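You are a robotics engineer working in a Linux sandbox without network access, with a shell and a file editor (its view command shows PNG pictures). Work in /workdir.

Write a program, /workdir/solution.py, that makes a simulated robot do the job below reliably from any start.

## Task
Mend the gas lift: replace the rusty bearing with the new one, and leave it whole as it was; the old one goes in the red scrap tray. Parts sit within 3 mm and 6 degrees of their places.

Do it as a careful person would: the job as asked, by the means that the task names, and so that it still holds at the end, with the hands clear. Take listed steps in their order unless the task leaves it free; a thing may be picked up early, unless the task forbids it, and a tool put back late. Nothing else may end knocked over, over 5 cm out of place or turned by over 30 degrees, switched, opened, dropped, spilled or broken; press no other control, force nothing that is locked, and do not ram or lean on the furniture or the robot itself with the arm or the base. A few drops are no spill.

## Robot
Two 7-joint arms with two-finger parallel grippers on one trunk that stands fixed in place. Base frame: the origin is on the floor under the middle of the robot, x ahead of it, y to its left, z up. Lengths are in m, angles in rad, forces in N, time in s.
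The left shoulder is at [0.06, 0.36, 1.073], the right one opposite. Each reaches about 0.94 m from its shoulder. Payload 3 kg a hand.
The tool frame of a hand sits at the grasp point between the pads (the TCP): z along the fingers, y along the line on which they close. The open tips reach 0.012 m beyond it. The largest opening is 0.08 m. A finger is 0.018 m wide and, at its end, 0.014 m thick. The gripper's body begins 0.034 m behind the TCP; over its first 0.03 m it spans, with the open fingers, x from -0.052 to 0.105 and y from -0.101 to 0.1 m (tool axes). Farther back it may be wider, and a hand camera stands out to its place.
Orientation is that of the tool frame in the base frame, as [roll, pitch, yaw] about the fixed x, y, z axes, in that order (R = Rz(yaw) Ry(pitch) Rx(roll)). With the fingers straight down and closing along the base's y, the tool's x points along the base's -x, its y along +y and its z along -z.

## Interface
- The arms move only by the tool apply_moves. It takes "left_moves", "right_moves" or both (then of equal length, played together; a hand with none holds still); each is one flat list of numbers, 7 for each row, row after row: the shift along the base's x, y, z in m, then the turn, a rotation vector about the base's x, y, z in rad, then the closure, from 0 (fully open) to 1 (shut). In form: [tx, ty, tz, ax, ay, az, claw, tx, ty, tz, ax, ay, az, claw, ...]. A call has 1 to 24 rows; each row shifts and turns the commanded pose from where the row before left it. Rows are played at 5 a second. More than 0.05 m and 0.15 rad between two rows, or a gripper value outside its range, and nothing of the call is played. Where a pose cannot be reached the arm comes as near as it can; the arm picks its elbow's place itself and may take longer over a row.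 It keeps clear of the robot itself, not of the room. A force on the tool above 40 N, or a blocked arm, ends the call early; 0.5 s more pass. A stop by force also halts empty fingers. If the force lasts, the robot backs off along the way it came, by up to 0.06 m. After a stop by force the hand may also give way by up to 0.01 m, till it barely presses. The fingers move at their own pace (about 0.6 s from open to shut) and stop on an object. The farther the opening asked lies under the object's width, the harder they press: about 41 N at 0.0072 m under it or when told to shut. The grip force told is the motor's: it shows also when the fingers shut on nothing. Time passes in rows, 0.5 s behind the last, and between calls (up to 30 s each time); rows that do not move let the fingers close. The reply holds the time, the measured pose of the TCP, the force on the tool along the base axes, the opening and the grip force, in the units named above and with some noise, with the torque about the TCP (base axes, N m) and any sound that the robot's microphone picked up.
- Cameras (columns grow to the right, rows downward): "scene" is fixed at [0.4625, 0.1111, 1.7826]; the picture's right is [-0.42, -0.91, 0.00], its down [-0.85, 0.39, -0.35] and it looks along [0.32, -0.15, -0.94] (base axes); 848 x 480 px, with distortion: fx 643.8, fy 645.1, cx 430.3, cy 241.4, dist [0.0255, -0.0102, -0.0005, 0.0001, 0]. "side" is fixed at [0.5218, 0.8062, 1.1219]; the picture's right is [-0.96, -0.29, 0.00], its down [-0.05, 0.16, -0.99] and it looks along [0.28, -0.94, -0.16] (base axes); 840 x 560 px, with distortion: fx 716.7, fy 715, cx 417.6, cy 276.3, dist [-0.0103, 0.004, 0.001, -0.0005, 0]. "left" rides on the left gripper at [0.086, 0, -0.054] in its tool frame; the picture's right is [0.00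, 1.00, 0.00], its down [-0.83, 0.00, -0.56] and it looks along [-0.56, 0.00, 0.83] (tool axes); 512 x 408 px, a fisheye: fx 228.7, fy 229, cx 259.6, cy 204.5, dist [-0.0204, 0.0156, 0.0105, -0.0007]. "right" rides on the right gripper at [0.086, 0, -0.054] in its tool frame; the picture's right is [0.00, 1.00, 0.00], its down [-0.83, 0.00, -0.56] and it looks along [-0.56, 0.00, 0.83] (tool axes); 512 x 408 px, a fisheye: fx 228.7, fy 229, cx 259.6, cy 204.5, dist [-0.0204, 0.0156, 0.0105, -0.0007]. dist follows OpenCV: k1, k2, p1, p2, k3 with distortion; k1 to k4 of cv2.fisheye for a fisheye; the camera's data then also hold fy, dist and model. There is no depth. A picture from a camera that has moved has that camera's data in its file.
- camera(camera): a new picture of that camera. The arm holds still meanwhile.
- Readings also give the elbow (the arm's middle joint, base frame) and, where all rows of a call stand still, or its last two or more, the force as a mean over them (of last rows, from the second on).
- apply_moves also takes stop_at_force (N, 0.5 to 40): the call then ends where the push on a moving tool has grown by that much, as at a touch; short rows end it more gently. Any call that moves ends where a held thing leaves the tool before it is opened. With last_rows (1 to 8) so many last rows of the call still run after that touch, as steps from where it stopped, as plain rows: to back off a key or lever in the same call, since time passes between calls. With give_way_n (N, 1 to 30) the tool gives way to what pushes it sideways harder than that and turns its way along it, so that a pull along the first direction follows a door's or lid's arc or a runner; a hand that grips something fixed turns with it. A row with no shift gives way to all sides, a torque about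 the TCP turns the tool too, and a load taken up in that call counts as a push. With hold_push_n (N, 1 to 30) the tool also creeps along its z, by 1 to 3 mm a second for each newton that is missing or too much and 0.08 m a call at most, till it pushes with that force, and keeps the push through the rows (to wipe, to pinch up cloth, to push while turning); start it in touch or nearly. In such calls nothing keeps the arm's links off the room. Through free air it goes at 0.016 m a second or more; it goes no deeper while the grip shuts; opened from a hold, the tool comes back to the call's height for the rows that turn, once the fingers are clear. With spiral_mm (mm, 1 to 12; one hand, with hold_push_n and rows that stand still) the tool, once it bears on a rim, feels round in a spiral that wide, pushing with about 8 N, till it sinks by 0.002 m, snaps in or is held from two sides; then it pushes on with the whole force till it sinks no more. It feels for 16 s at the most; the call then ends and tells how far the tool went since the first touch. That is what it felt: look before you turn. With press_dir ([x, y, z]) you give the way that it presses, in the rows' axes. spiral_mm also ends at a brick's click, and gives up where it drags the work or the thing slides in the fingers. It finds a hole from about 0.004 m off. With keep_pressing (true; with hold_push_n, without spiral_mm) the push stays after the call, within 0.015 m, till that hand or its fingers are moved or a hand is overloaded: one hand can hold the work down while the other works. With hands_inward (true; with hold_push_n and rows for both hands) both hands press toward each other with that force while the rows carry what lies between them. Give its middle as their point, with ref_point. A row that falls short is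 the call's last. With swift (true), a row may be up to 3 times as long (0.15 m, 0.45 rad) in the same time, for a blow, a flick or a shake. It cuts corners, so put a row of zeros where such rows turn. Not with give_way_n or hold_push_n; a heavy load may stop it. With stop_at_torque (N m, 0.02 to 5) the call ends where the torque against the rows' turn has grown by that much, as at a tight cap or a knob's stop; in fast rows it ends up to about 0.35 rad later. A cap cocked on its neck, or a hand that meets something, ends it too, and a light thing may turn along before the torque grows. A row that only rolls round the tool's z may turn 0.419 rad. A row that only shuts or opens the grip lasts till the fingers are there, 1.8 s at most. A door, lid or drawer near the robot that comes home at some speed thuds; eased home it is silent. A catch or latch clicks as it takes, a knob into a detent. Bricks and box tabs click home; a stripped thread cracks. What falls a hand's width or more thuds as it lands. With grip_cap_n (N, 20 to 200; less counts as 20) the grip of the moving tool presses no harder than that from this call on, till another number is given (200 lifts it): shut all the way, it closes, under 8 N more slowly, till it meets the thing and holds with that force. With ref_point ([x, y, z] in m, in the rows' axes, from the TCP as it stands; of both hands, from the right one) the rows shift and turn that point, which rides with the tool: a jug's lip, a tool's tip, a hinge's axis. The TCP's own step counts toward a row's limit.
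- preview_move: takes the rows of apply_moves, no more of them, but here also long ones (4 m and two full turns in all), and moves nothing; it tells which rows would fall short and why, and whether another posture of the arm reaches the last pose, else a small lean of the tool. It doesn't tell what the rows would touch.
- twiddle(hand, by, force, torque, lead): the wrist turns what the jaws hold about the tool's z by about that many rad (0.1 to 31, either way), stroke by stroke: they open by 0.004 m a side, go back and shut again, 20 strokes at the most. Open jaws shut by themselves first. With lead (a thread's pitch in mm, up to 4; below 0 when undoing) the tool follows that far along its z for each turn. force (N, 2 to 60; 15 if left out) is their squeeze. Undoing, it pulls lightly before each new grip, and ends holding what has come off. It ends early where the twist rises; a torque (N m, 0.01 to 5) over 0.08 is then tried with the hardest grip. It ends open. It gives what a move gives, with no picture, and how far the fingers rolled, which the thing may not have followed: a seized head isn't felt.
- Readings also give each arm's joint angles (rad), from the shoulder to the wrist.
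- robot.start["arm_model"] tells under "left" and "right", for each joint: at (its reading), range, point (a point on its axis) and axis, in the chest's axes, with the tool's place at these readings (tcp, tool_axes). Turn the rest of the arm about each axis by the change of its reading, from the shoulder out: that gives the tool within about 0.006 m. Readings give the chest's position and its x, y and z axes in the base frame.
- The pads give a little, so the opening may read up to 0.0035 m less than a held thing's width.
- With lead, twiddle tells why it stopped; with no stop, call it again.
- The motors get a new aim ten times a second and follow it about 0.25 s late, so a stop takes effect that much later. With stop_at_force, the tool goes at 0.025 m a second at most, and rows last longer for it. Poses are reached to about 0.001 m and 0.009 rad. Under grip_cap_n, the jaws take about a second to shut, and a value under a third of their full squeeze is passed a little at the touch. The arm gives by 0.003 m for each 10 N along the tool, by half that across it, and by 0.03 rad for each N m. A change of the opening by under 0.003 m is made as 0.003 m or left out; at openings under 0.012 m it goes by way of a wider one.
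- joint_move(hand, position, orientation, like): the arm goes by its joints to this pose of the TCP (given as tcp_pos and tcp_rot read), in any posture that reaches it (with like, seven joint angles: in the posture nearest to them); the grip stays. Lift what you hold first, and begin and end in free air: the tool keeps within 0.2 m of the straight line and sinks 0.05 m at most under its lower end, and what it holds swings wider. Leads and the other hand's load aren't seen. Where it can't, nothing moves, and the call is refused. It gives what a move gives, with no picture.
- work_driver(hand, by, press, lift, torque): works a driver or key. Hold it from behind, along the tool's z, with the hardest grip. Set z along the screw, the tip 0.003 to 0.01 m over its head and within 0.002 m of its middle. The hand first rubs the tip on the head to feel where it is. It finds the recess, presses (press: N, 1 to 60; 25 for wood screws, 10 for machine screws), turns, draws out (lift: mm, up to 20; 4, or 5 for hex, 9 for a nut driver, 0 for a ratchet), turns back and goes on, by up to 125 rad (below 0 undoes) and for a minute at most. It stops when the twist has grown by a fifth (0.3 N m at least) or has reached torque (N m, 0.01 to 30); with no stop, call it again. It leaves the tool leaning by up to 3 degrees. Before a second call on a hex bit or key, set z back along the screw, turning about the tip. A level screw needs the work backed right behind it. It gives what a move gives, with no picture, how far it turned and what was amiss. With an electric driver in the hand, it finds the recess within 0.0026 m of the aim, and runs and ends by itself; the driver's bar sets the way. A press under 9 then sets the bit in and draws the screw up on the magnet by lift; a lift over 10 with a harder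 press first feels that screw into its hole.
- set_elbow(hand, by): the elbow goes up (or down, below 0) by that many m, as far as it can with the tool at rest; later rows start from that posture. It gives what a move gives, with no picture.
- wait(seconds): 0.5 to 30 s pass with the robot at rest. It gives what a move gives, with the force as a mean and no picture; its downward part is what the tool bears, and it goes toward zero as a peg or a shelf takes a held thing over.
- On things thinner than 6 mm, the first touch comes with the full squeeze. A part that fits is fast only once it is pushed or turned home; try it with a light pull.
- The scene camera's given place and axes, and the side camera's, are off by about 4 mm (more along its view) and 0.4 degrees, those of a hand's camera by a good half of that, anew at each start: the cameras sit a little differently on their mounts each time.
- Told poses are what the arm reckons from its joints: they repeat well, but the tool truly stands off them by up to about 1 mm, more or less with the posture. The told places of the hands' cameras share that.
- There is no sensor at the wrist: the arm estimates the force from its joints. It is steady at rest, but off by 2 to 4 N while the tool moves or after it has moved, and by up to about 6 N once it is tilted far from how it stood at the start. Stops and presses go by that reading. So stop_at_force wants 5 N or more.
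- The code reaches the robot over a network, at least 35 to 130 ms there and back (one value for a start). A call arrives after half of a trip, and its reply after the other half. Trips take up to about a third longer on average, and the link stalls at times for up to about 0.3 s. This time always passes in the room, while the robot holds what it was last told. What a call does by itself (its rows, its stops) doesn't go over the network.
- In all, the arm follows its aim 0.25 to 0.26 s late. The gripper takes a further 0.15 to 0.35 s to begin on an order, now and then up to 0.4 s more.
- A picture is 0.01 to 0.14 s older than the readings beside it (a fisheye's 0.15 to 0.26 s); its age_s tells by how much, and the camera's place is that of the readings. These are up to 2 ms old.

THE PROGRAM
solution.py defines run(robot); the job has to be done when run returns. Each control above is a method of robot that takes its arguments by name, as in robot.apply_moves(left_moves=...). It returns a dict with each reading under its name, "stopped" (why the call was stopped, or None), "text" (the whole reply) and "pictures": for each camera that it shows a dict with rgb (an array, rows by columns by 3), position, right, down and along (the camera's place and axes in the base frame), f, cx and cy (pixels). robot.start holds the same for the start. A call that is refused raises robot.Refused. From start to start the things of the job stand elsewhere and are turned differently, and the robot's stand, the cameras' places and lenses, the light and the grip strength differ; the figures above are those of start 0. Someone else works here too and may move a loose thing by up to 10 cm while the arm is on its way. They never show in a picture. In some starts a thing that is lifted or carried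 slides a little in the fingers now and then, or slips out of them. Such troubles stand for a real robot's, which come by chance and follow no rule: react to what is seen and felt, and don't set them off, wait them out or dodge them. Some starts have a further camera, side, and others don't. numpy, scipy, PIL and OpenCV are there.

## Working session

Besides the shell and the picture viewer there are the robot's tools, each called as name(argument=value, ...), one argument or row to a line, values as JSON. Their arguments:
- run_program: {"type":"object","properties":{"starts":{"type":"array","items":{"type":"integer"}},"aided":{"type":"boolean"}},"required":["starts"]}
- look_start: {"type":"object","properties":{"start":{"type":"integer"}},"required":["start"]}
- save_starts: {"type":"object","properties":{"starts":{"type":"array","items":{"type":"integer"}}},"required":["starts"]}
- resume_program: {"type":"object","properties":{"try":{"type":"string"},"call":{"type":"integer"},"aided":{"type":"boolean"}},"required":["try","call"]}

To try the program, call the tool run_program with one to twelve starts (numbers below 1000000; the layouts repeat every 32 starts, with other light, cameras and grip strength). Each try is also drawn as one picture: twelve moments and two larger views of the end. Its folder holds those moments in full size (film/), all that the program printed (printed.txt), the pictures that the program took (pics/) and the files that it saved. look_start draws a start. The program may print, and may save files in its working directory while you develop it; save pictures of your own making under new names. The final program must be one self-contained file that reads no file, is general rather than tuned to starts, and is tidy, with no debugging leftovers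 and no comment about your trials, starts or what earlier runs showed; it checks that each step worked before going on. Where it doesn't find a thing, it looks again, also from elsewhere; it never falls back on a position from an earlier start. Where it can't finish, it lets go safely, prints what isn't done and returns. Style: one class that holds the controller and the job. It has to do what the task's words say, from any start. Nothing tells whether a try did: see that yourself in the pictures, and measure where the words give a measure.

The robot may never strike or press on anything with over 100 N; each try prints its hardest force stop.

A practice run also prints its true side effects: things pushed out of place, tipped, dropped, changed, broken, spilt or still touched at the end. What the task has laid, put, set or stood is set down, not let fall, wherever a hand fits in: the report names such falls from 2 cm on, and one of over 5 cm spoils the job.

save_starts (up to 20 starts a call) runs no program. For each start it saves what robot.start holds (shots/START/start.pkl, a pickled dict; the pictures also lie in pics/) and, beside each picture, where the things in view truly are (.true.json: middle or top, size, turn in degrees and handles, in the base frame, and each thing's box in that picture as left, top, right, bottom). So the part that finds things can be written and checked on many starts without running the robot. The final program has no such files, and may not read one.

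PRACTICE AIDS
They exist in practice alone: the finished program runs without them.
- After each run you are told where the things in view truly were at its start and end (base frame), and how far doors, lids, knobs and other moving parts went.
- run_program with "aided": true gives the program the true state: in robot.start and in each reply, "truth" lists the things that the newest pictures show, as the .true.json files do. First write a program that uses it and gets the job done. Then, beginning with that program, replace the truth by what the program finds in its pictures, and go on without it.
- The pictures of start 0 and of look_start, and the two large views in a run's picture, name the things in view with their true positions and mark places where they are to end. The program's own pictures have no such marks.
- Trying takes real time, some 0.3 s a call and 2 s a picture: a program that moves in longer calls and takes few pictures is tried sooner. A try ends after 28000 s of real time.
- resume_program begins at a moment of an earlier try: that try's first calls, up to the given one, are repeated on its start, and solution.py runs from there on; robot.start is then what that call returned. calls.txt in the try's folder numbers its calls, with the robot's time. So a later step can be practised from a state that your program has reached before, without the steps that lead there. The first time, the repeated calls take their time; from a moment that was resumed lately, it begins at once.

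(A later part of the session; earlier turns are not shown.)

View /workdir/v/a.png

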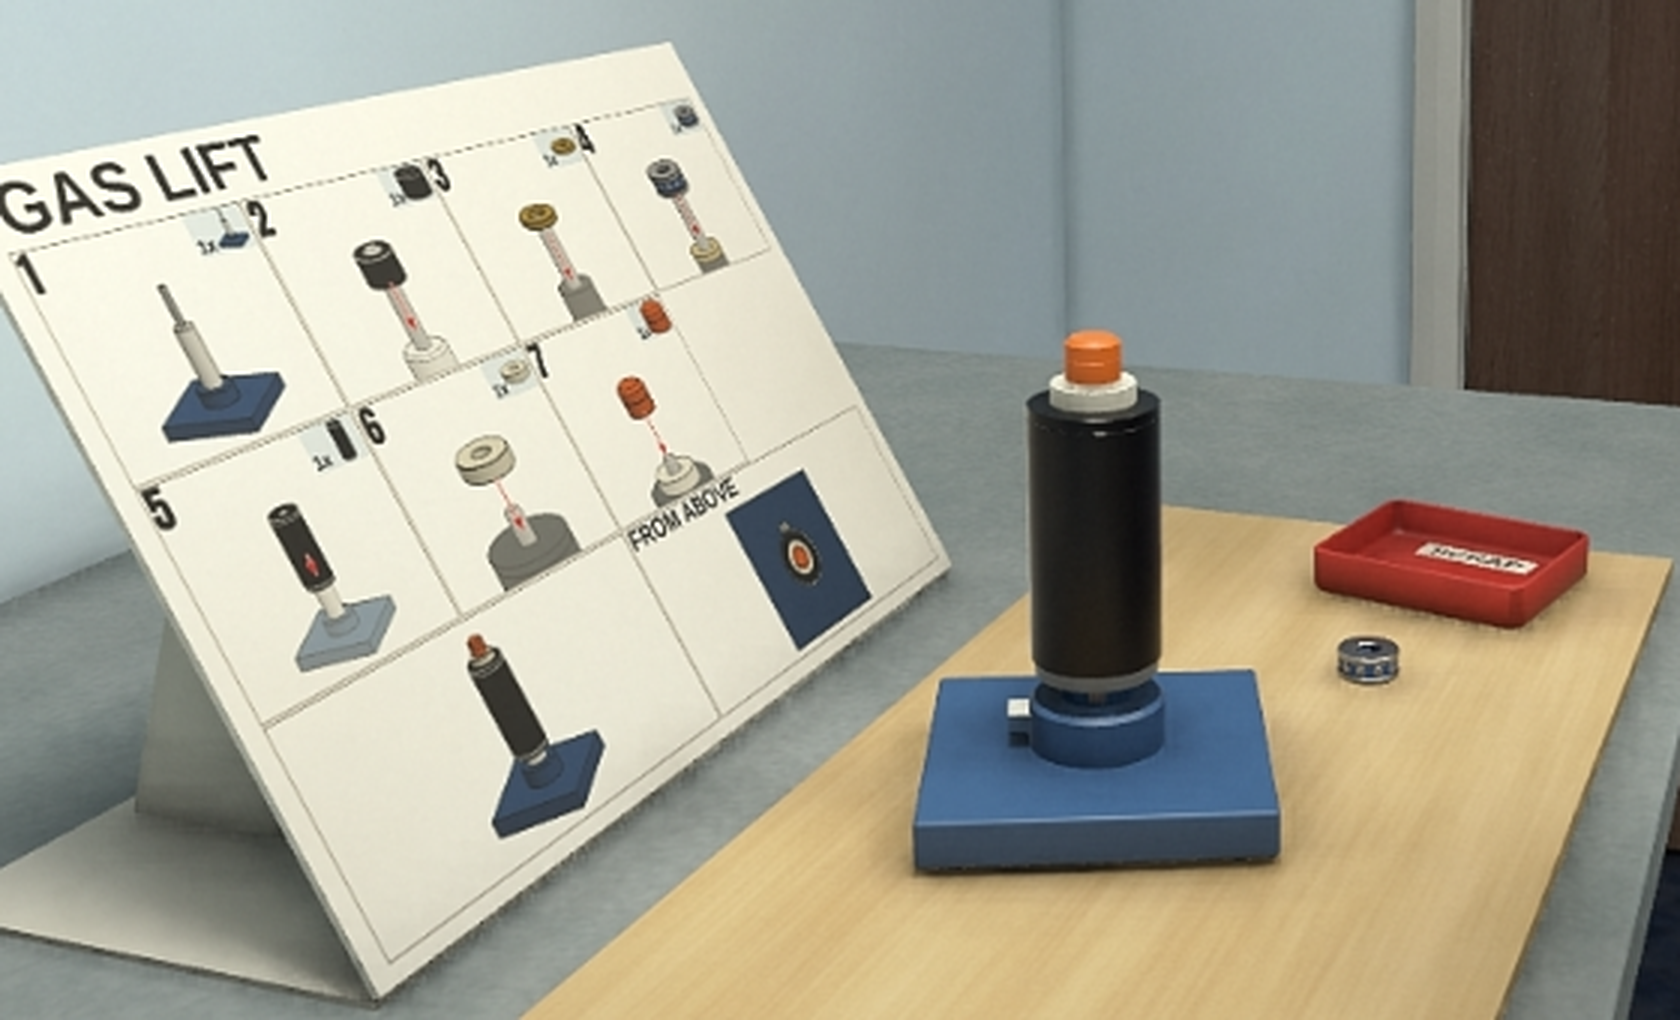

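View /workdir/v/b.png

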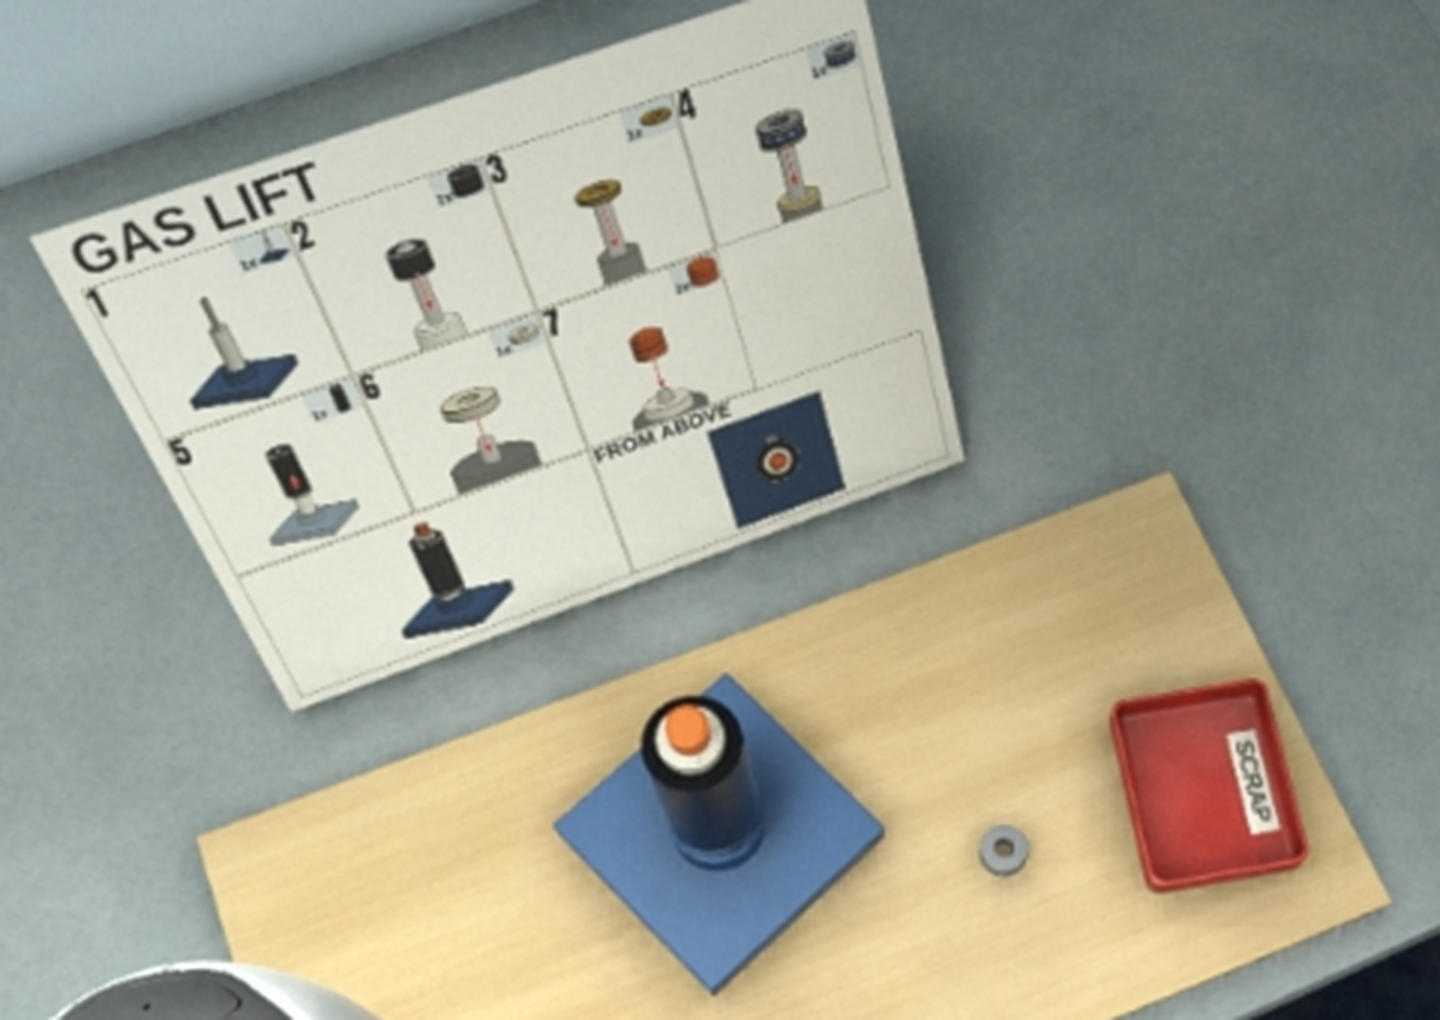

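View /workdir/v/scenes0.png

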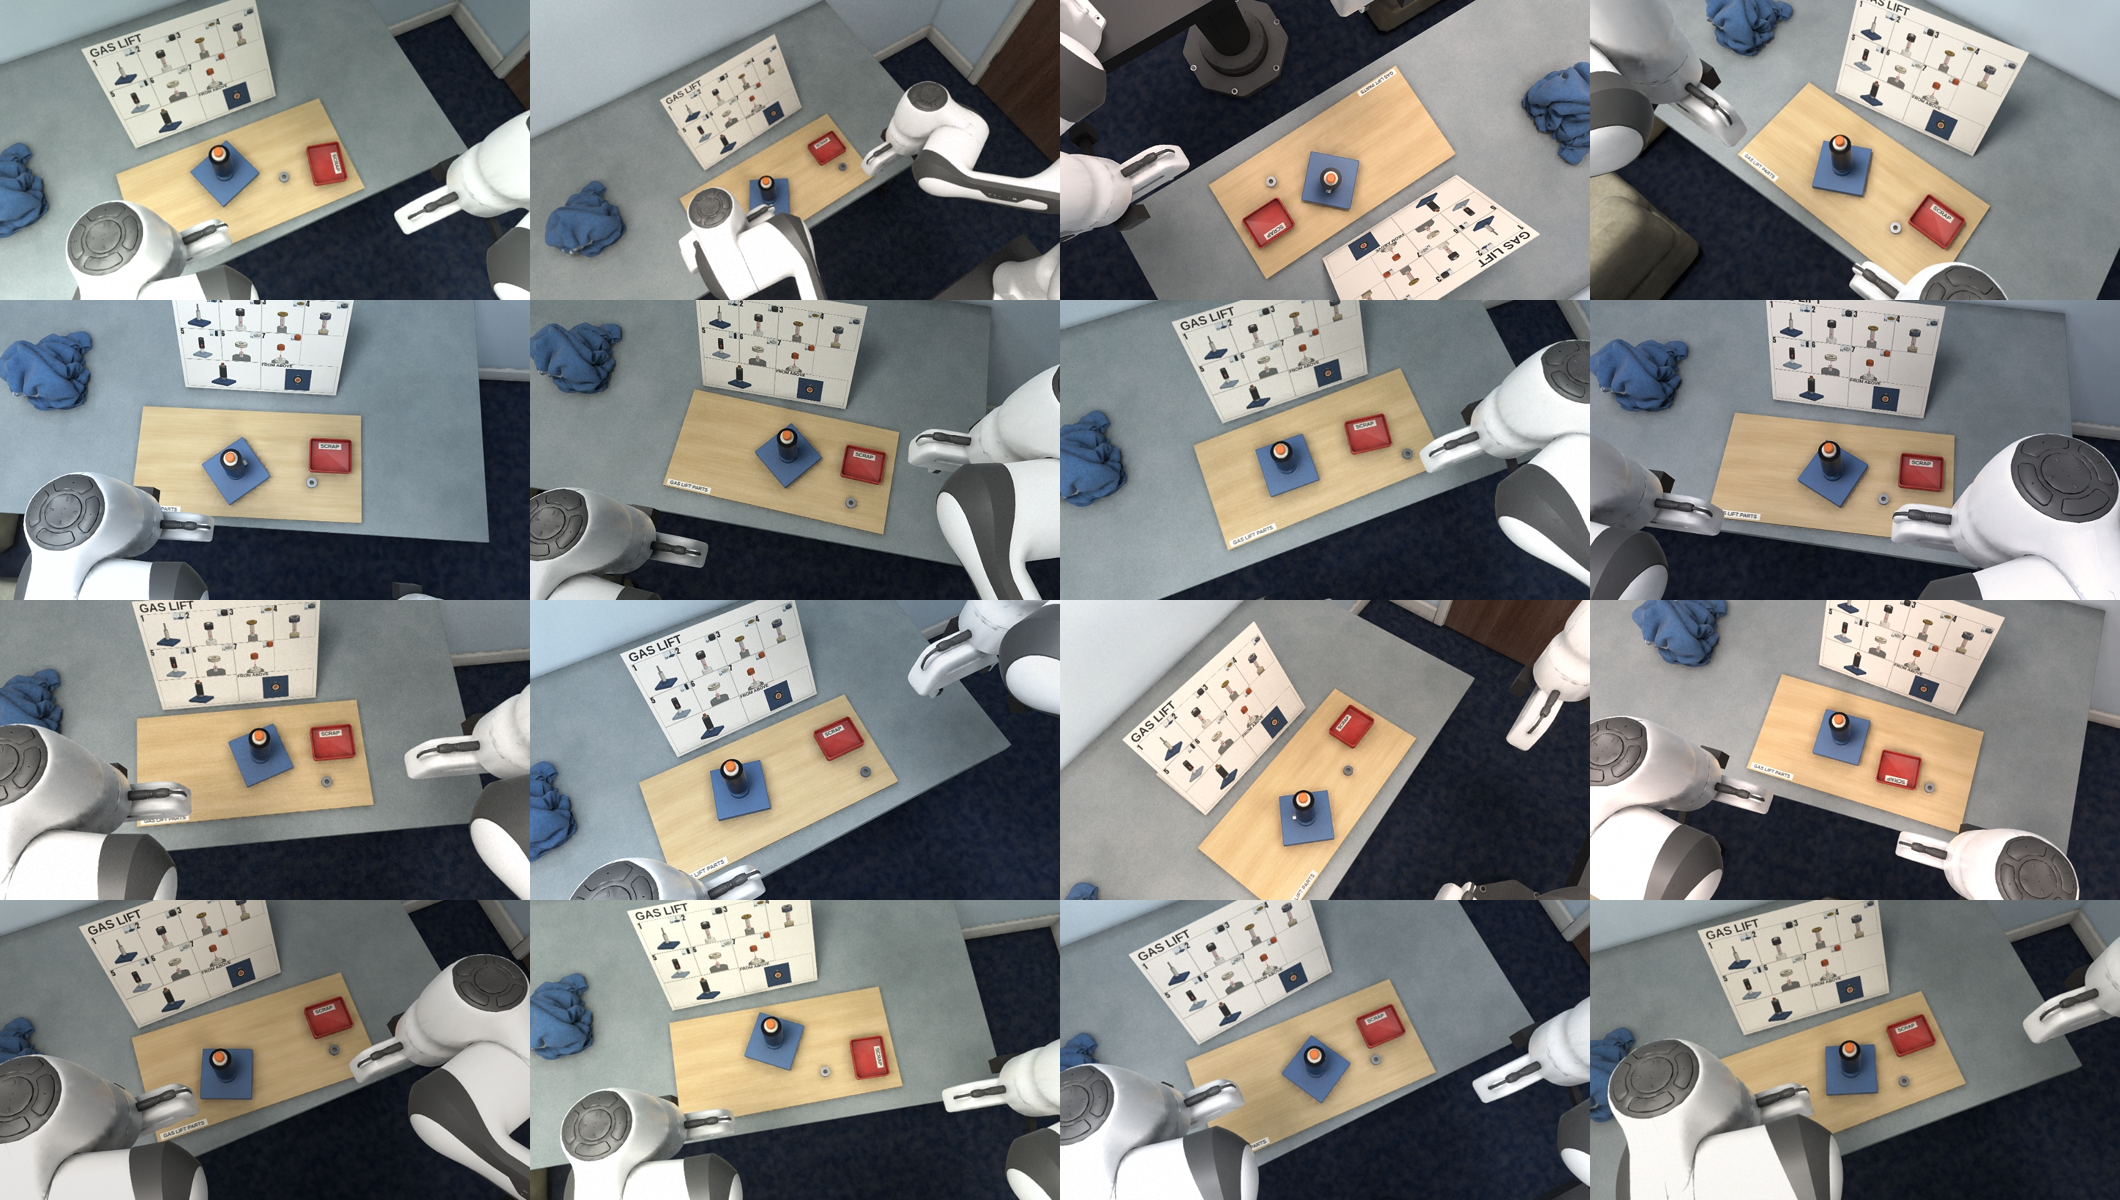

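```bash
cd /workdir; mkdir -p dev; cat > dev/base.py <<'EOF'
import numpy as np, time, pickle
from scipy.spatial.transform import Rotation as Rot

SH = {'left': np.array([0.06, 0.36, 1.073]), 'right': np.array([0.06, -0.36, 1.073])}
np.set_printoptions(precision=4, suppress=True, linewidth=200)

def frame(az, tilt):
    r = np.array([np.cos(az), np.sin(az), 0.]); up = np.array([0, 0, 1.])
    z = r*np.sin(tilt) - up*np.cos(tilt)
    x = r*np.cos(tilt) + up*np.sin(tilt)
    return np.column_stack([x, np.cross(z, x), z])

class X:
    def __init__(s, robot):
        s.r = robot; s.last = robot.start; s.truth = {}
        s.take(robot.start)
        s.claw = {h: (0. if s.last[h+'_gripper_width'] > .078 else 1.) for h in SH}
    def take(s, rep):
        s.last = rep
        for t in rep.get('truth', []) or []:
            s.truth[t['name']] = t
        return rep
    def pos(s, h): return np.array(s.last[h+'_tcp_pos'])
    def rot(s, h): return Rot.from_euler('xyz', s.last[h+'_tcp_rot']).as_matrix()
    def show(s, h, tag=''):
        l = s.last
        print(tag, 't=%.1f' % l['time_s'], s.pos(h), 'F', l[h+'_wrist_force'], 'T', l[h+'_wrist_torque'], 'w', l[h+'_gripper_width'], 'g', l[h+'_grasp_force'], 'stop', l['stopped'], 'pics', list(l.get('pictures', {})))
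    def move(s, h, p=None, R=None, claw=None, step=0.04, still=0, tag='', **kw):
        p0, R0 = s.pos(h), s.rot(h)
        d = np.zeros(3) if p is None else np.array(p) - p0
        w = np.zeros(3) if R is None else Rot.from_matrix(R @ R0.T).as_rotvec()
        if claw is not None: s.claw[h] = claw
        n = int(max(1, np.ceil(np.linalg.norm(d)/step), np.ceil(np.linalg.norm(w)/0.13)))
        rows = [list(d/n)+list(w/n)+[s.claw[h]]]*n + [[0]*6+[s.claw[h]]]*still
        for i in range(0, len(rows), 24):
            rep = s.take(s.r.apply_moves(**{h+'_moves': [float(v) for r in rows[i:i+24] for v in r]}, **kw))
            if rep['stopped']: break
        s.show(h, tag)
        if p is not None: print('     err', (s.pos(h)-p)*1000, 'rot', None if R is None else Rot.from_matrix(R @ s.rot(h).T).as_rotvec())
        return rep
    def cam(s, c):
        rep = s.take(s.r.camera(camera=c)); return rep['pictures'][c]
EOF
cat > dev/e1.py <<'EOF'
def run(robot):
    s = X(robot); h = 'left'
    print(robot.start['truth'])
    c = np.array(s.truth['retaining cap']['centre'])
    az = np.arctan2(*(c - SH[h])[[1, 0]])
    R = frame(az, np.radians(25))
    p = c + [-0.06*np.cos(az), -0.06*np.sin(az), 0.13]
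    rep = s.take(robot.joint_move(hand=h, position=list(p), orientation=list(Rot.from_matrix(R).as_euler('xyz')), like=[0.3, 0.5, 0, 1.2, 0, 1.5, -3.14]))
    print(rep['text'])
    s.cam('left'); s.cam('side'); s.cam('scene')
    rep = s.move(h, c + [0, 0, 0.05], R, tag='above'); print(rep['text']); print(rep.keys())
    s.cam('left')
    s.move(h, c + [0, 0, 0.008], R, tag='at', step=0.01)
    s.cam('left'); s.cam('side')
    rep = s.move(h, claw=1, tag='shut', still=3); print(rep['text'])
    s.cam('left')
    for i in range(8):
        rep = s.move(h, s.pos(h) + [0, 0, 0.003], tag='pull', still=2)
        if 'ound' in rep['text']: print(rep['text'])
    s.cam('left'); s.cam('side')
    s.move(h, c + [0, 0, 0.05], R, tag='above')
    s.cam('left'); s.cam('side')
    print(s.truth)
EOF
cat dev/base.py dev/e1.py > solution.py
```

```text
(no output)
```

run_program(
  starts=[0],
  aided=true,
)

```text
start 0: the program crashed; ended at 5 s after 4 calls; force stops 0; side effects: none; picture: runs/003_start0/film.png
truly, at the start (base frame, m): clamped gas cylinder middle [0.803, 0.082, 0.834], turned -70.0 degrees; new bearing middle [0.729, -0.057, 0.755], turned -92.0 degrees; lift column middle [0.803, 0.082, 0.851], turned -70.0 degrees; nylon washer middle [0.803, 0.082, 0.908], turned -70.0 degrees; retaining cap middle [0.803, 0.082, 0.921], turned -70.0 degrees; red scrap tray top [0.716, -0.176, 0.753], turned 166.0 degrees
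truly, at the end (base frame, m): clamped gas cylinder middle [0.803, 0.082, 0.834], turned -70.0 degrees; new bearing middle [0.729, -0.057, 0.755], turned -92.0 degrees; lift column middle [0.803, 0.082, 0.851], turned -70.0 degrees; nylon washer middle [0.803, 0.082, 0.908], turned -70.0 degrees; retaining cap middle [0.803, 0.082, 0.921], turned -70.0 degrees; red scrap tray top [0.716, -0.176, 0.753], turned 166.0 degrees; gas lift parts board middle [0.77, 0.054, 0.744], turned -92.0 degrees; leaflet middle [1.066, 0.067, 0.873], turned -91.0 degrees; scrap tray middle [0.716, -0.176, 0.76], turned 166.0 degrees
[{'name': 'clamped gas cylinder', 'centre': [0.803, 0.082, 0.834], 'size': [0.13, 0.13, 0.171], 'yaw': -70.0, 'tilt': 0, 'foot_top_z': [0.749, 0.92]}, {'name': 'new bearing', 'centre': [0.729, -0.057, 0.755], 'size': [0.027, 0.026, 0.012], 'yaw': -92.0, 'tilt': 0, 'foot_top_z': [0.749, 0.761]}, {'name': 'lift column', 'centre': [0.803, 0.082, 0.851], 'size': [0.05, 0.05, 0.105], 'yaw': -70.0, 'tilt': 0, 'foot_top_z': [0.799, 0.904]}, {'name': 'nylon washer', 'centre': [0.803, 0.082, 0.908], 'size': [0.032, 0.03, 0.008], 'yaw': -70.0, 'tilt': 0, 'foot_top_z': [0.904, 0.912]}, {'name': 'retaining cap', 'centre': [0.803, 0.082, 0.921], 'size': [0.021, 0.02, 0.016], 'yaw': -70.0, 'tilt': 0, 'foot_top_z': [0.913, 0.929]}, {'name': 'red scrap tray', 'top': [0.716, -0.176, 0.753], 'size': [0.1, 0.08], 'yaw': 166.0}]
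time_s: 4.9
left_tcp_pos: [0.7467, 0.1033, 1.0514]
left_tcp_rot: [3.141, -0.433, -0.353]
left_wrist_force: [1.2, 0.6, 2.0]
left_wrist_torque: [0.31, 0.05, -0.31]
left_gripper_width: 0.0799
left_grasp_force: 0.0
left_joint angles: [-0.284, 0.506, 0.74, 1.71, -0.536, 0.658, -2.813]
left_elbow: [0.274, 0.365, 1.3199]
right_tcp_pos: [0.4831, -0.2068, 1.1554]
right_tcp_rot: [-3.142, 0.0, -3.141]
right_wrist_force: [-0.8, -0.7, -0.8]
right_wrist_torque: [0.19, -0.03, 0.04]
right_gripper_width: 0.0799
right_grasp_force: 0.1
right_joint angles: [0.166, -0.349, 0.159, 2.218, 0.058, 1.269, 0.298]
right_elbow: [0.0269, -0.3521, 1.3979]
chest position: [0.0, -0.0, 1.073]
chest axes: [[1.0, 0.0, 0.0], [0.0, 1.0, 0.0], [0.0, 0.0, 1.0]]
Traceback (most recent call last):
  File "solution.py", line 53, in run
    rep = s.move(h, c + [0, 0, 0.05], R, tag='above'); print(rep['text']); print(rep.keys())
  File "solution.py", line 29, in move
    p0, R0 = s.pos(h), s.rot(h)
             ~~~~~^^^
  File "solution.py", line 23, in pos
    def pos(s, h): return np.array(s.last[h+'_tcp_pos'])
                                   ~~~~~~^^^^^^^^^^^^^^
KeyError: 'left_tcp_pos'
```

```bash
cd /workdir; python3 - <<'EOF'
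s=open('dev/base.py').read()
s=s.replace("        s.last = rep\n        for t","        if 'left_tcp_pos' in rep: s.last = rep\n        for t")
open('dev/base.py','w').write(s)
s=open('dev/e1.py').read()
s=s.replace("    print(robot.start['truth'])\n","").replace("    print(rep['text'])\n    s.cam('left'); s.cam('side'); s.cam('scene')","    rep=robot.camera(camera='left'); print(rep.keys(), rep['text'])").replace("    print(s.truth)\n","    print(s.truth['leaflet'], s.truth['retaining cap'])\n")
open('dev/e1.py','w').write(s)
EOF
cat dev/base.py dev/e1.py > solution.py; ls -R runs/003_start0
```

```text
runs/003_start0:
calls.txt
film
film.png
pics
printed.txt
solution.py

runs/003_start0/film:
00_0s.png
01_0s.png
02_5s.png
03_5s.png
04_5s.png
05_5s.png
06_5s.png
07_5s.png
08_5s.png
09_5s.png
10_5s.png
11_5s.png

runs/003_start0/pics:
000_left.json
000_left.png
000_right.json
000_right.png
000_scene.json
000_scene.png
000_side.json
000_side.png
002_left.json
002_left.png
004_side.json
004_side.png
005_scene.json
005_scene.png
```

run_program(
  starts=[0],
  aided=true,
)

```text
start 0: the program ran to its end; ended at 21 s after 22 calls; force stops 0; side effects: lift clip is still touched; picture: runs/004_start0/film.png
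truly, at the start (base frame, m): clamped gas cylinder middle [0.803, 0.082, 0.834], turned -70.0 degrees; new bearing middle [0.729, -0.057, 0.755], turned -92.0 degrees; lift column middle [0.803, 0.082, 0.851], turned -70.0 degrees; nylon washer middle [0.803, 0.082, 0.908], turned -70.0 degrees; retaining cap middle [0.803, 0.082, 0.921], turned -70.0 degrees; red scrap tray top [0.716, -0.176, 0.753], turned 166.0 degrees
truly, at the end (base frame, m): clamped gas cylinder middle [0.803, 0.082, 0.834], turned -70.0 degrees; new bearing middle [0.729, -0.057, 0.755], turned -92.0 degrees; lift column middle [0.802, 0.083, 0.851], turned -70.0 degrees; nylon washer middle [0.803, 0.083, 0.908], turned -70.0 degrees; retaining cap middle [0.801, 0.083, 0.963], turned -70.0 degrees; red scrap tray top [0.716, -0.176, 0.753], turned 166.0 degrees; gas lift parts board middle [0.77, 0.054, 0.744], turned -92.0 degrees; leaflet middle [1.066, 0.067, 0.873], turned -91.0 degrees; scrap tray middle [0.716, -0.176, 0.76], turned 166.0 degrees
ne pics []
time_s: 10.2
left_tcp_pos: [0.8034, 0.0822, 0.9286]
left_tcp_rot: [-3.136, -0.441, -0.356]
left_wrist_force: [-1.8, -0.6, 1.4]
left_mean force: [-1.72, -0.27, 1.05]
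left_wrist_torque: [0.26, -0.09, -0.02]
left_gripper_width: 0.0199
left_grasp_force: 40.9
left_joint angles: [-0.099, 0.841, 0.578, 1.463, -0.717, 0.571, -2.738]
left_elbow: [0.345, 0.343, 1.2321]
right_tcp_pos: [0.4831, -0.2069, 1.1553]
right_tcp_rot: [-3.142, 0.0, -3.141]
right_wrist_force: [0.6, 1.2, -1.4]
right_mean force: [0.65, 1.12, -1.3]
right_wrist_torque: [-0.08, 0.0, -0.07]
right_gripper_width: 0.0799
right_grasp_force: 0.0
right_joint angles: [0.166, -0.349, 0.159, 2.218, 0.058, 1.269, 0.298]
right_elbow: [0.0271, -0.352, 1.398]
left joints allow a turn about the tool's z of: [1.047, -5.585]
chest position: [0.0, -0.0, 1.073]
chest axes: [[1.0, 0.0, 0.0], [0.0, 1.0, 0.0], [0.0, 0.0, 1.0]]
pull t=11.5 [0.8035 0.0822 0.9286] F [-1.6, -2.5, -3.7] T [0.24, -0.08, -0.06] w 0.0199 g 40.6 stop None pics []
     err [ 0.1  0.  -3. ] rot None
pull t=12.7 [0.8035 0.0822 0.9287] F [-0.3, -3.3, -8.0] T [0.23, -0.09, -0.07] w 0.0199 g 40.7 stop None pics []
     err [ 0.   0.  -2.9] rot None
pull t=13.9 [0.8035 0.0822 0.9287] F [0.6, -3.9, -12.2] T [0.22, -0.1, -0.03] w 0.0199 g 40.5 stop None pics []
     err [ 0.  0. -3.] rot None
pull t=15.2 [0.8036 0.0822 0.9288] F [2.4, -3.3, -16.8] T [0.22, -0.16, -0.05] w 0.0199 g 40.6 stop None pics []
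     err [ 0.1  0.  -2.9] rot None
pull t=16.4 [0.8032 0.0824 0.9439] F [-0.2, 1.2, 1.4] T [0.03, 0.03, -0.33] w 0.0199 g 40.9 stop None pics []
     err [-0.4  0.2 12.1] rot None
pull t=17.6 [0.8035 0.0827 0.9466] F [0.1, 1.0, 1.0] T [0.12, 0.13, -0.34] w 0.0199 g 40.7 stop None pics []
     err [ 0.3  0.3 -0.3] rot None
pull t=18.8 [0.8034 0.0827 0.9496] F [0.0, 0.5, 0.5] T [0.14, 0.0, -0.32] w 0.0199 g 41.3 stop None pics []
     err [-0.1  0.   0. ] rot None
pull t=20.0 [0.8037 0.0826 0.9528] F [-0.6, 0.4, 0.4] T [0.19, 0.11, -0.39] w 0.0199 g 41.6 stop None pics []
     err [ 0.3 -0.1  0.2] rot None
above t=21.1 [0.8025 0.0822 0.9708] F [-2.0, -0.1, 0.7] T [0.19, -0.2, -0.16] w 0.0199 g 40.8 stop None pics []
     err [-0.5  0.2 -0.2] rot [ 0.0036  0.0004 -0.0025]
{'name': 'leaflet', 'centre': [1.066, 0.067, 0.873], 'size': [0.42, 0.193, 0.265], 'yaw': -91.0, 'tilt': 0, 'foot_top_z': [0.74, 1.005]} {'name': 'retaining cap', 'centre': [0.801, 0.083, 0.963], 'size': [0.021, 0.02, 0.016], 'yaw': -70.0, 'tilt': 1, 'foot_top_z': [0.955, 0.971]}
```

```bash
cd /workdir; head -c 3500 runs/004_start0/printed.txt; cat runs/004_start0/calls.txt | cut -c1-200; ls runs/004_start0/pics; cat > dev/mont.py <<'EOF'
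import sys
from PIL import Image, ImageDraw
def mont(files, out, cols=3, crop=None, scale=1.0):
    ims=[]
    for f in files:
        im=Image.open(f).convert('RGB')
        if crop: im=im.crop(crop)
        im=im.resize((int(im.width*scale),int(im.height*scale)),Image.LANCZOS)
        ImageDraw.Draw(im).text((2,2),f.split('/')[-1][:-4],fill=(255,255,0))
        ims.append(im)
    w=max(i.width for i in ims); h=max(i.height for i in ims)
    W=Image.new('RGB',(w*min(cols,len(ims)),h*((len(ims)+cols-1)//cols)))
    for k,i in enumerate(ims): W.paste(i,((k%cols)*w,(k//cols)*h))
    W.save(out)
if __name__=='__main__':
    out=sys.argv[1]; cols=int(sys.argv[2]); scale=float(sys.argv[3]); crop=None if sys.argv[4]=='-' else tuple(map(int,sys.argv[4].split(',')))
    mont(sys.argv[5:],out,cols,crop,scale)
EOF
python3 dev/mont.py v/a.png 3 1.2 - runs/004_start0/pics/0{0[1-9],[1-9][0-9]}_left.png 2>/dev/null || python3 dev/mont.py v/a.png 3 1.2 - $(ls runs/004_start0/pics/*_left.png | tail -n +2)
```

```text
dict_keys(['stopped', 'text', 'taken', 'truth', 'pictures']) taken
above t=6.2 [0.8024 0.0816 0.9715] F [0.2, -1.4, 1.5] T [0.38, 0.06, -0.33] w 0.0799 g 0.0 stop None pics []
     err [-0.6 -0.4  0.5] rot [-0.0039 -0.001   0.0055]
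time_s: 6.2
left_tcp_pos: [0.8024, 0.0816, 0.9715]
left_tcp_rot: [-3.138, -0.434, -0.365]
left_wrist_force: [0.2, -1.4, 1.5]
left_wrist_torque: [0.38, 0.06, -0.33]
left_gripper_width: 0.0799
left_grasp_force: 0.0
left_joint angles: [-0.126, 0.787, 0.628, 1.456, -0.672, 0.644, -2.782]
left_elbow: [0.3351, 0.3459, 1.2491]
right_tcp_pos: [0.4829, -0.2069, 1.1555]
right_tcp_rot: [-3.142, 0.0, -3.141]
right_wrist_force: [0.2, 0.5, -1.3]
right_wrist_torque: [0.0, -0.04, -0.02]
right_gripper_width: 0.0799
right_grasp_force: 0.0
right_joint angles: [0.166, -0.351, 0.161, 2.218, 0.058, 1.269, 0.298]
right_elbow: [0.026, -0.3518, 1.398]
left joints allow a turn about the tool's z of: [1.047, -5.585]
chest position: [-0.0002, -0.0001, 1.073]
chest axes: [[1.0, 0.0, 0.0002], [0.0, 1.0, 0.0001], [-0.0002, -0.0001, 1.0]]
dict_keys(['stopped', 'text', 'time_s', 'left_tcp_pos', 'left_tcp_rot', 'left_wrist_force', 'left_wrist_torque', 'left_gripper_width', 'left_grasp_force', 'left_joint angles', 'left_elbow', 'right_tcp_pos', 'right_tcp_rot', 'right_wrist_force', 'right_wrist_torque', 'right_gripper_width', 'right_grasp_force', 'right_joint angles', 'right_elbow', "left joints allow a turn about the tool's z of", 'chest position', 'chest axes', 'truth', 'pictures'])
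at t=7.9 [0.8036 0.0823 0.9283] F [-1.7, -0.2, 0.9] T [0.23, -0.08, 0.03] w 0.0799 g 0.0 stop None pics []
     err [ 0.6  0.3 -0.7] rot [-0.0014  0.0055 -0.0016]
shut t=10.2 [0.8034 0.0822 0.9286] F [-1.8, -0.6, 1.4] T [0.26, -0.09, -0.02] w 0.0199 g 40.9 stop None pics []
time_s: 10.2
left_tcp_pos: [0.8034, 0.0822, 0.9286]
left_tcp_rot: [-3.136, -0.441, -0.356]
left_wrist_force: [-1.8, -0.6, 1.4]
left_mean force: [-1.72, -0.27, 1.05]
left_wrist_torque: [0.26, -0.09, -0.02]
left_gripper_width: 0.0199
left_grasp_force: 40.9
left_joint angles: [-0.099, 0.841, 0.578, 1.463, -0.717, 0.571, -2.738]
left_elbow: [0.345, 0.343, 1.2321]
right_tcp_pos: [0.4831, -0.2069, 1.1553]
right_tcp_rot: [-3.142, 0.0, -3.141]
right_wrist_force: [0.6, 1.2, -1.4]
right_mean force: [0.65, 1.12, -1.3]
right_wrist_torque: [-0.08, 0.0, -0.07]
right_gripper_width: 0.0799
right_grasp_force: 0.0
right_joint angles: [0.166, -0.349, 0.159, 2.218, 0.058, 1.269, 0.298]
right_elbow: [0.0271, -0.352, 1.398]
left joints allow a turn about the tool's z of: [1.047, -5.585]
chest position: [0.0, -0.0, 1.073]
chest axes: [[1.0, 0.0, 0.0], [0.0, 1.0, 0.0], [0.0, 0.0, 1.0]]
pull t=11.5 [0.8035 0.0822 0.9286] F [-1.6, -2.5, -3.7] T [0.24, -0.08, -0.06] w 0.0199 g 40.6 stop None pics []
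     err [ 0.1  0.  -3. ] rot None
pull t=12.7 [0.8035 0.0822 0.9287] F [-0.3, -3.3, -8.0] T [0.23, -0.09, -0.07] w 0.0199 g 40.7 stop None pics []
     err [ 0.   0.  -2.9] rot None
pull t=13.9 [0.8035 0.0822 0.9287] F [0.6, -3.9, -12.2] T [0.22, -0.1, -0.03] w 0.0199 g 40.5 stop None pics []
     err [ 0.  0. -3.] rot None
pull t=15.2 [0.8036 0.0822 0.9288] F [2.4, -3.3, -16.8] T [0.22, -0.16, -0.05] w 0.0199 g 40.6 stop None pics []
     err [ 0.1  0.  -2.9] rot None
pull t=16.4 [0.8032 0.0824 0.9439] F [-0.2, 1.2, 1.4] T [0.03, 0.03, -0.33] w 0.0199 g 40.9 stop None pics []
     err [-0.4  0.2 12.1] rot None
pull t=17.6 [0.8035 0.0827 0.9466] F [0.1, 1.0, 1.0] T [0.12, 0.13, -0.34] w 0.0199 g 40.7 stop None pics []
     1 4.9 s joint_move
2 5.0 s camera
3 6.2 s apply_moves
4 6.3 s camera
5 7.9 s apply_moves
6 8.1 s camera
7 8.2 s camera
8 10.2 s apply_moves
9 10.3 s camera
10 11.5 s apply_moves
11 12.7 s apply_moves
12 13.9 s apply_moves
13 15.2 s apply_moves
14 16.4 s apply_moves
15 17.6 s apply_moves
16 18.8 s apply_moves
17 20.0 s apply_moves
18 20.1 s camera
19 20.2 s camera
20 21.1 s apply_moves
21 21.2 s camera
22 21.3 s camera
000_left.json
000_left.png
000_right.json
000_right.png
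000_scene.json
000_scene.png
000_side.json
000_side.png
002_left.json
002_left.png
005_left.json
005_left.png
007_left.json
007_left.png
008_side.json
008_side.png
011_left.json
011_left.png
021_left.json
021_left.png
022_side.json
022_side.png
024_left.json
024_left.png
025_side.json
025_side.png
```

View /workdir/v/a.png

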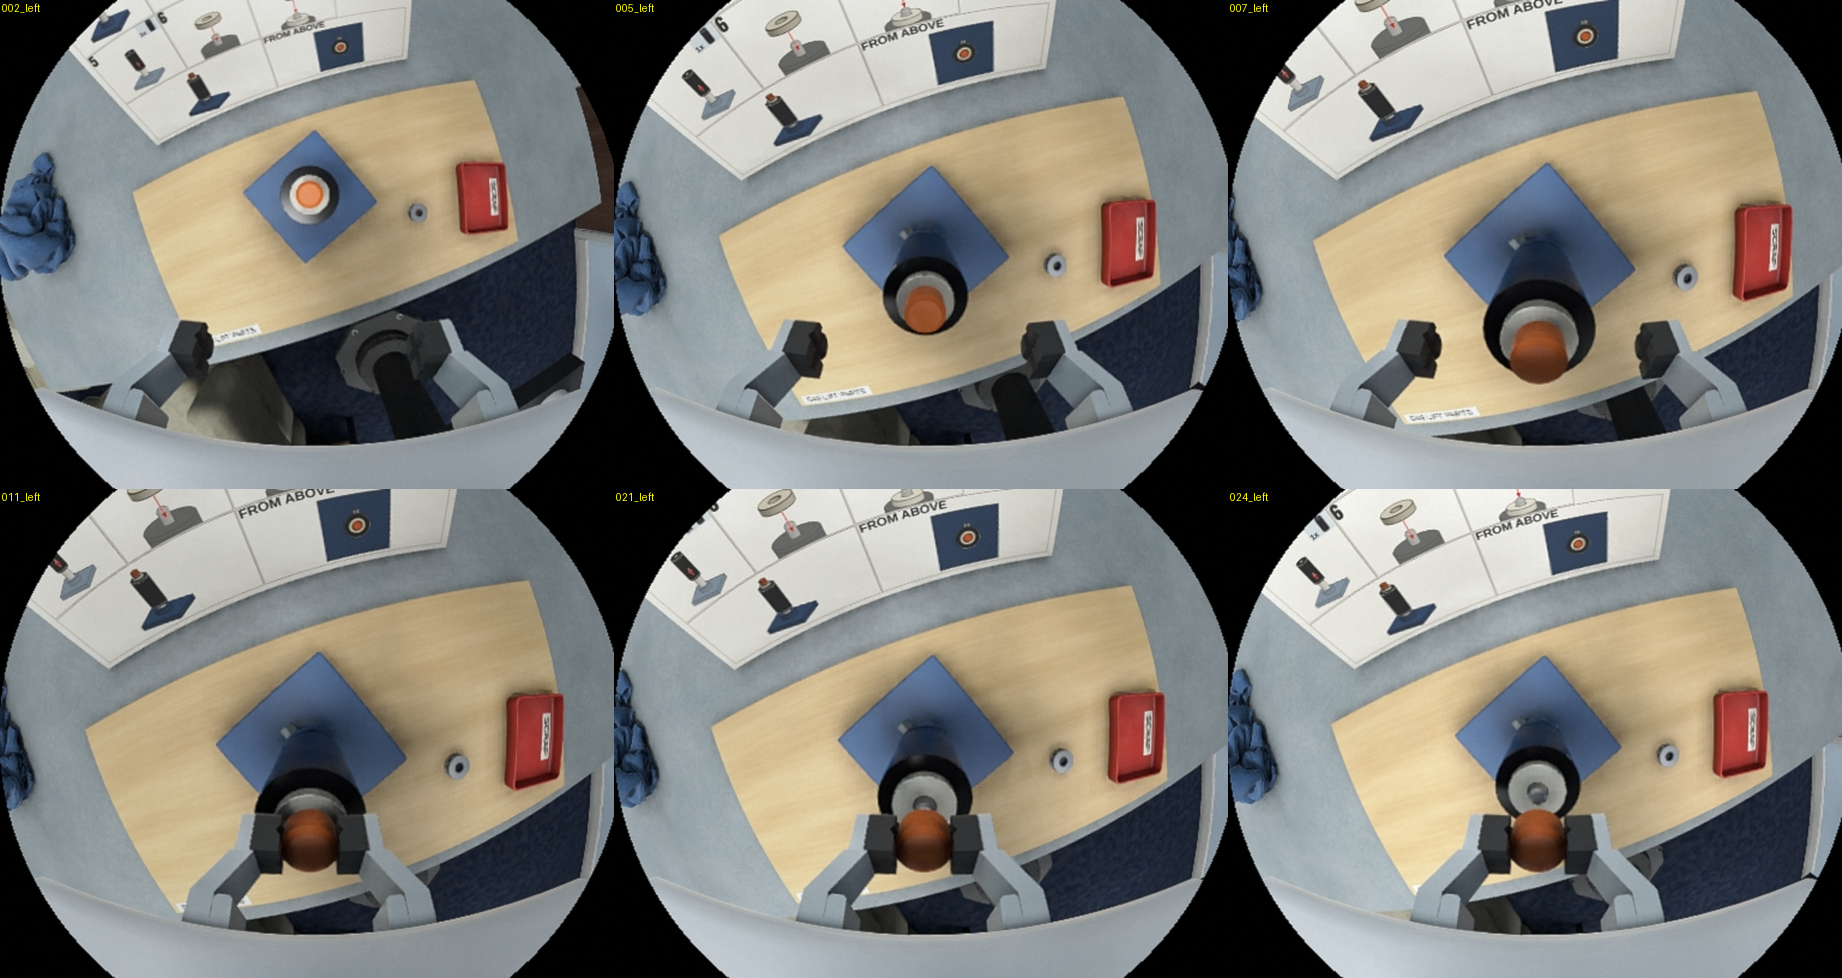

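```bash
cd /workdir; python3 dev/mont.py v/a.png 3 2.2 250,150,510,420 runs/004_start0/pics/0{08,22,25}_side.png; python3 dev/mont.py v/b.png 2 4 180,200,340,340 runs/004_start0/pics/0{07,24}_left.png
```

```text
(no output)
```

View /workdir/v/a.png

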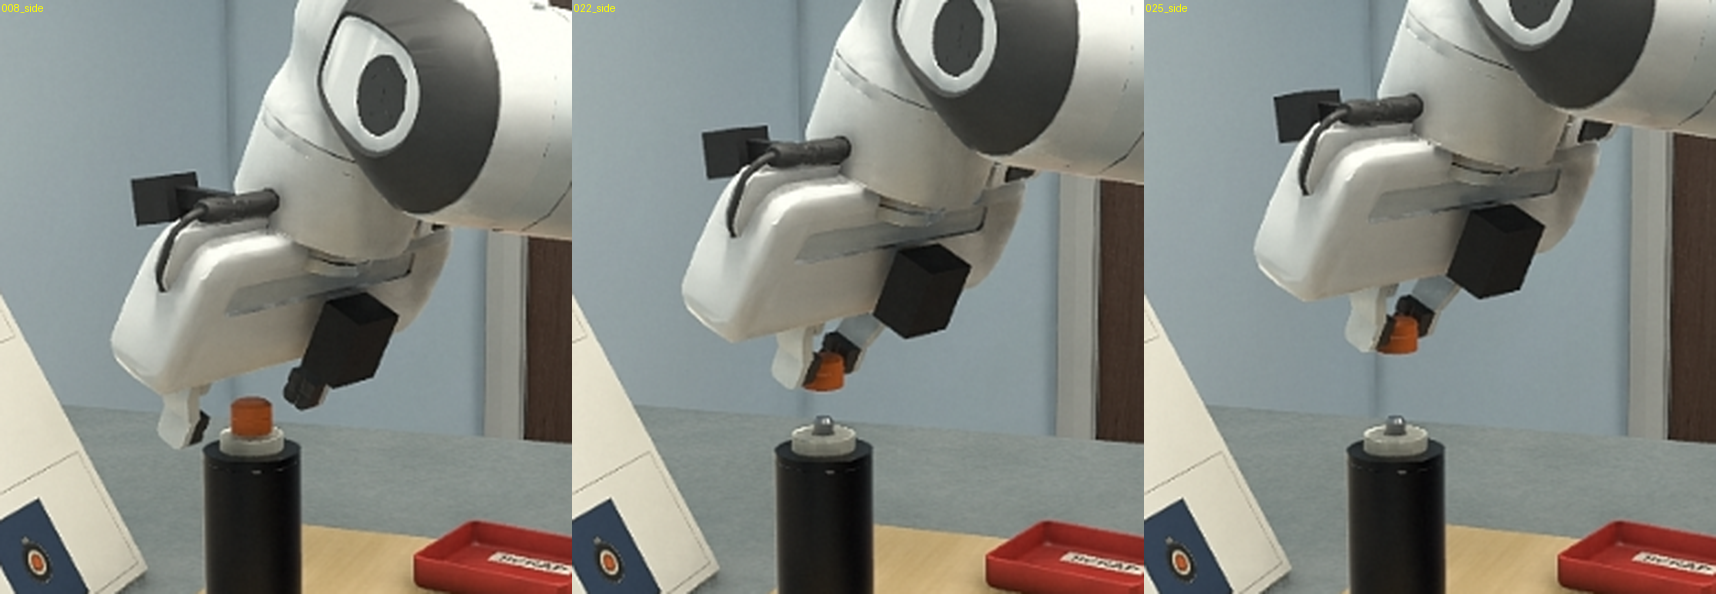

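View /workdir/v/b.png

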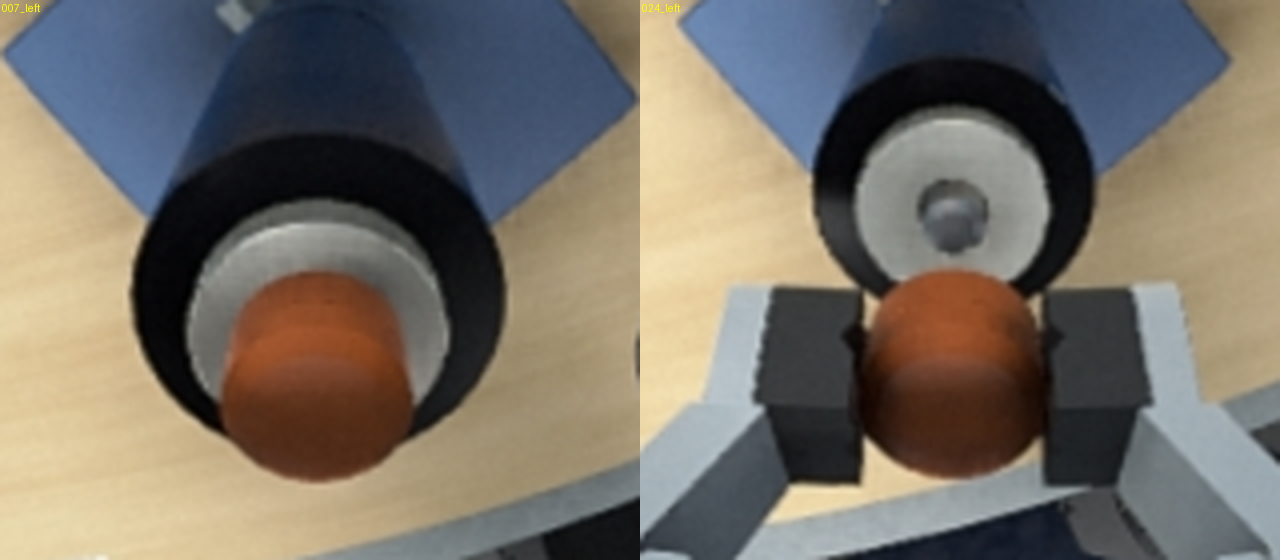

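```bash
cd /workdir; python3 - <<'EOF'
s=open('dev/base.py').read()
s=s.replace("""        s.show(h, tag)
        if p is not None: print('     err', (s.pos(h)-p)*1000, 'rot', None if R is None else Rot.from_matrix(R @ s.rot(h).T).as_rotvec())
""","""        if tag: s.show(h, tag)
""").replace(", 'pics', list(l.get('pictures', {})))", ", [x for x in l['text'].split('\\n') if not x.startswith(('left_','right_','chest','time','left j','right j'))])")
s+='''    def exact(s, h, p, R, tag='', **kw):
        s.move(h, p, R, **kw)
        for i in range(3):
            e = np.linalg.norm(s.pos(h)-p); w = np.linalg.norm(Rot.from_matrix(R @ s.rot(h).T).as_rotvec())
            if e < 0.0003 and w < 0.004: break
            s.move(h, p, R)
        s.show(h, tag); print('     n', i, 'err', (s.pos(h)-p)*1000, Rot.from_matrix(R @ s.rot(h).T).as_rotvec())
    def T(s, *names):
        for n in names:
            t = s.truth.get(n)
            if t: print('     TRUTH', n, t.get('centre'), t['size'], 'tilt', t.get('tilt'), t.get('foot_top_z'))
'''
open('dev/base.py','w').write(s)
EOF
cat > dev/e2.py <<'EOF'
def run(robot):
    s = X(robot); h = 'left'
    c = np.array(s.truth['retaining cap']['centre']); c[2] = 0
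    az = np.arctan2(*(c - SH[h])[[1, 0]]); th = np.radians(15)
    R = frame(az, th); low = 0.012*np.cos(th)+0.009*np.sin(th)
    Z = np.array([0, 0, 1.])
    p = c + [-0.06*np.cos(az), -0.06*np.sin(az), 1.03]
    s.take(robot.joint_move(hand=h, position=list(p), orientation=list(Rot.from_matrix(R).as_euler('xyz')), like=[0.3, 0.5, 0, 1.2, 0, 1.5, -3.14]))
    s.cam('left')
    s.move(h, c + Z*0.96, R, claw=1)
    s.move(h, c + Z*0.93, R, stop_at_force=5, step=0.003, tag='touch')
    s.take(robot.wait(seconds=0.5)); s.show(h, 'wait')
    s.move(h, s.pos(h) + Z*0.015, tag='up'); s.cam('left')
    s.move(h, claw=0.4)
    def take(name, ztip, lift, width):
        s.move(h, c + Z*0.96, R, claw=max(0, 1-(width+0.025)/0.08))
        s.exact(h, c + Z*(ztip+low), R, tag='at '+name)
        s.cam('left')
        s.move(h, claw=1, still=2, tag='shut')
        s.move(h, s.pos(h) + Z*lift, step=0.008, tag='lift')
        s.cam('left'); s.cam('side'); s.T(name)
    def park(name, xy, ztip, width):
        z = s.pos(h)[2]
        s.move(h, [*xy, z], R)
        s.move(h, [*xy, ztip+low+0.008], R)
        s.move(h, [*xy, ztip+low-0.008], R, stop_at_force=5, step=0.003, tag='down')
        s.move(h, claw=max(0, 1-(width+0.025)/0.08), still=2, tag='open')
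        s.move(h, s.pos(h) + Z*0.05, tag='up'); s.cam('left'); s.T(name)
        s.move(h, [*xy, 0.96], R)
    take('retaining cap', 0.914, 0.05, 0.02); park('retaining cap', (0.68, 0.27), 0.750, 0.02)
    take('nylon washer', 0.9053, 0.04, 0.03); park('nylon washer', (0.75, 0.27), 0.7503, 0.03)
    take('lift column', 0.880, 0.135, 0.05); park('lift column', (0.83, 0.27), 0.830, 0.05)
    s.move(h, c + Z*0.96, R); s.cam('left'); s.cam('side'); s.cam('scene')
    s.T(*s.truth)
EOF
cat dev/base.py dev/e2.py > solution.py
```

```text
(no output)
```

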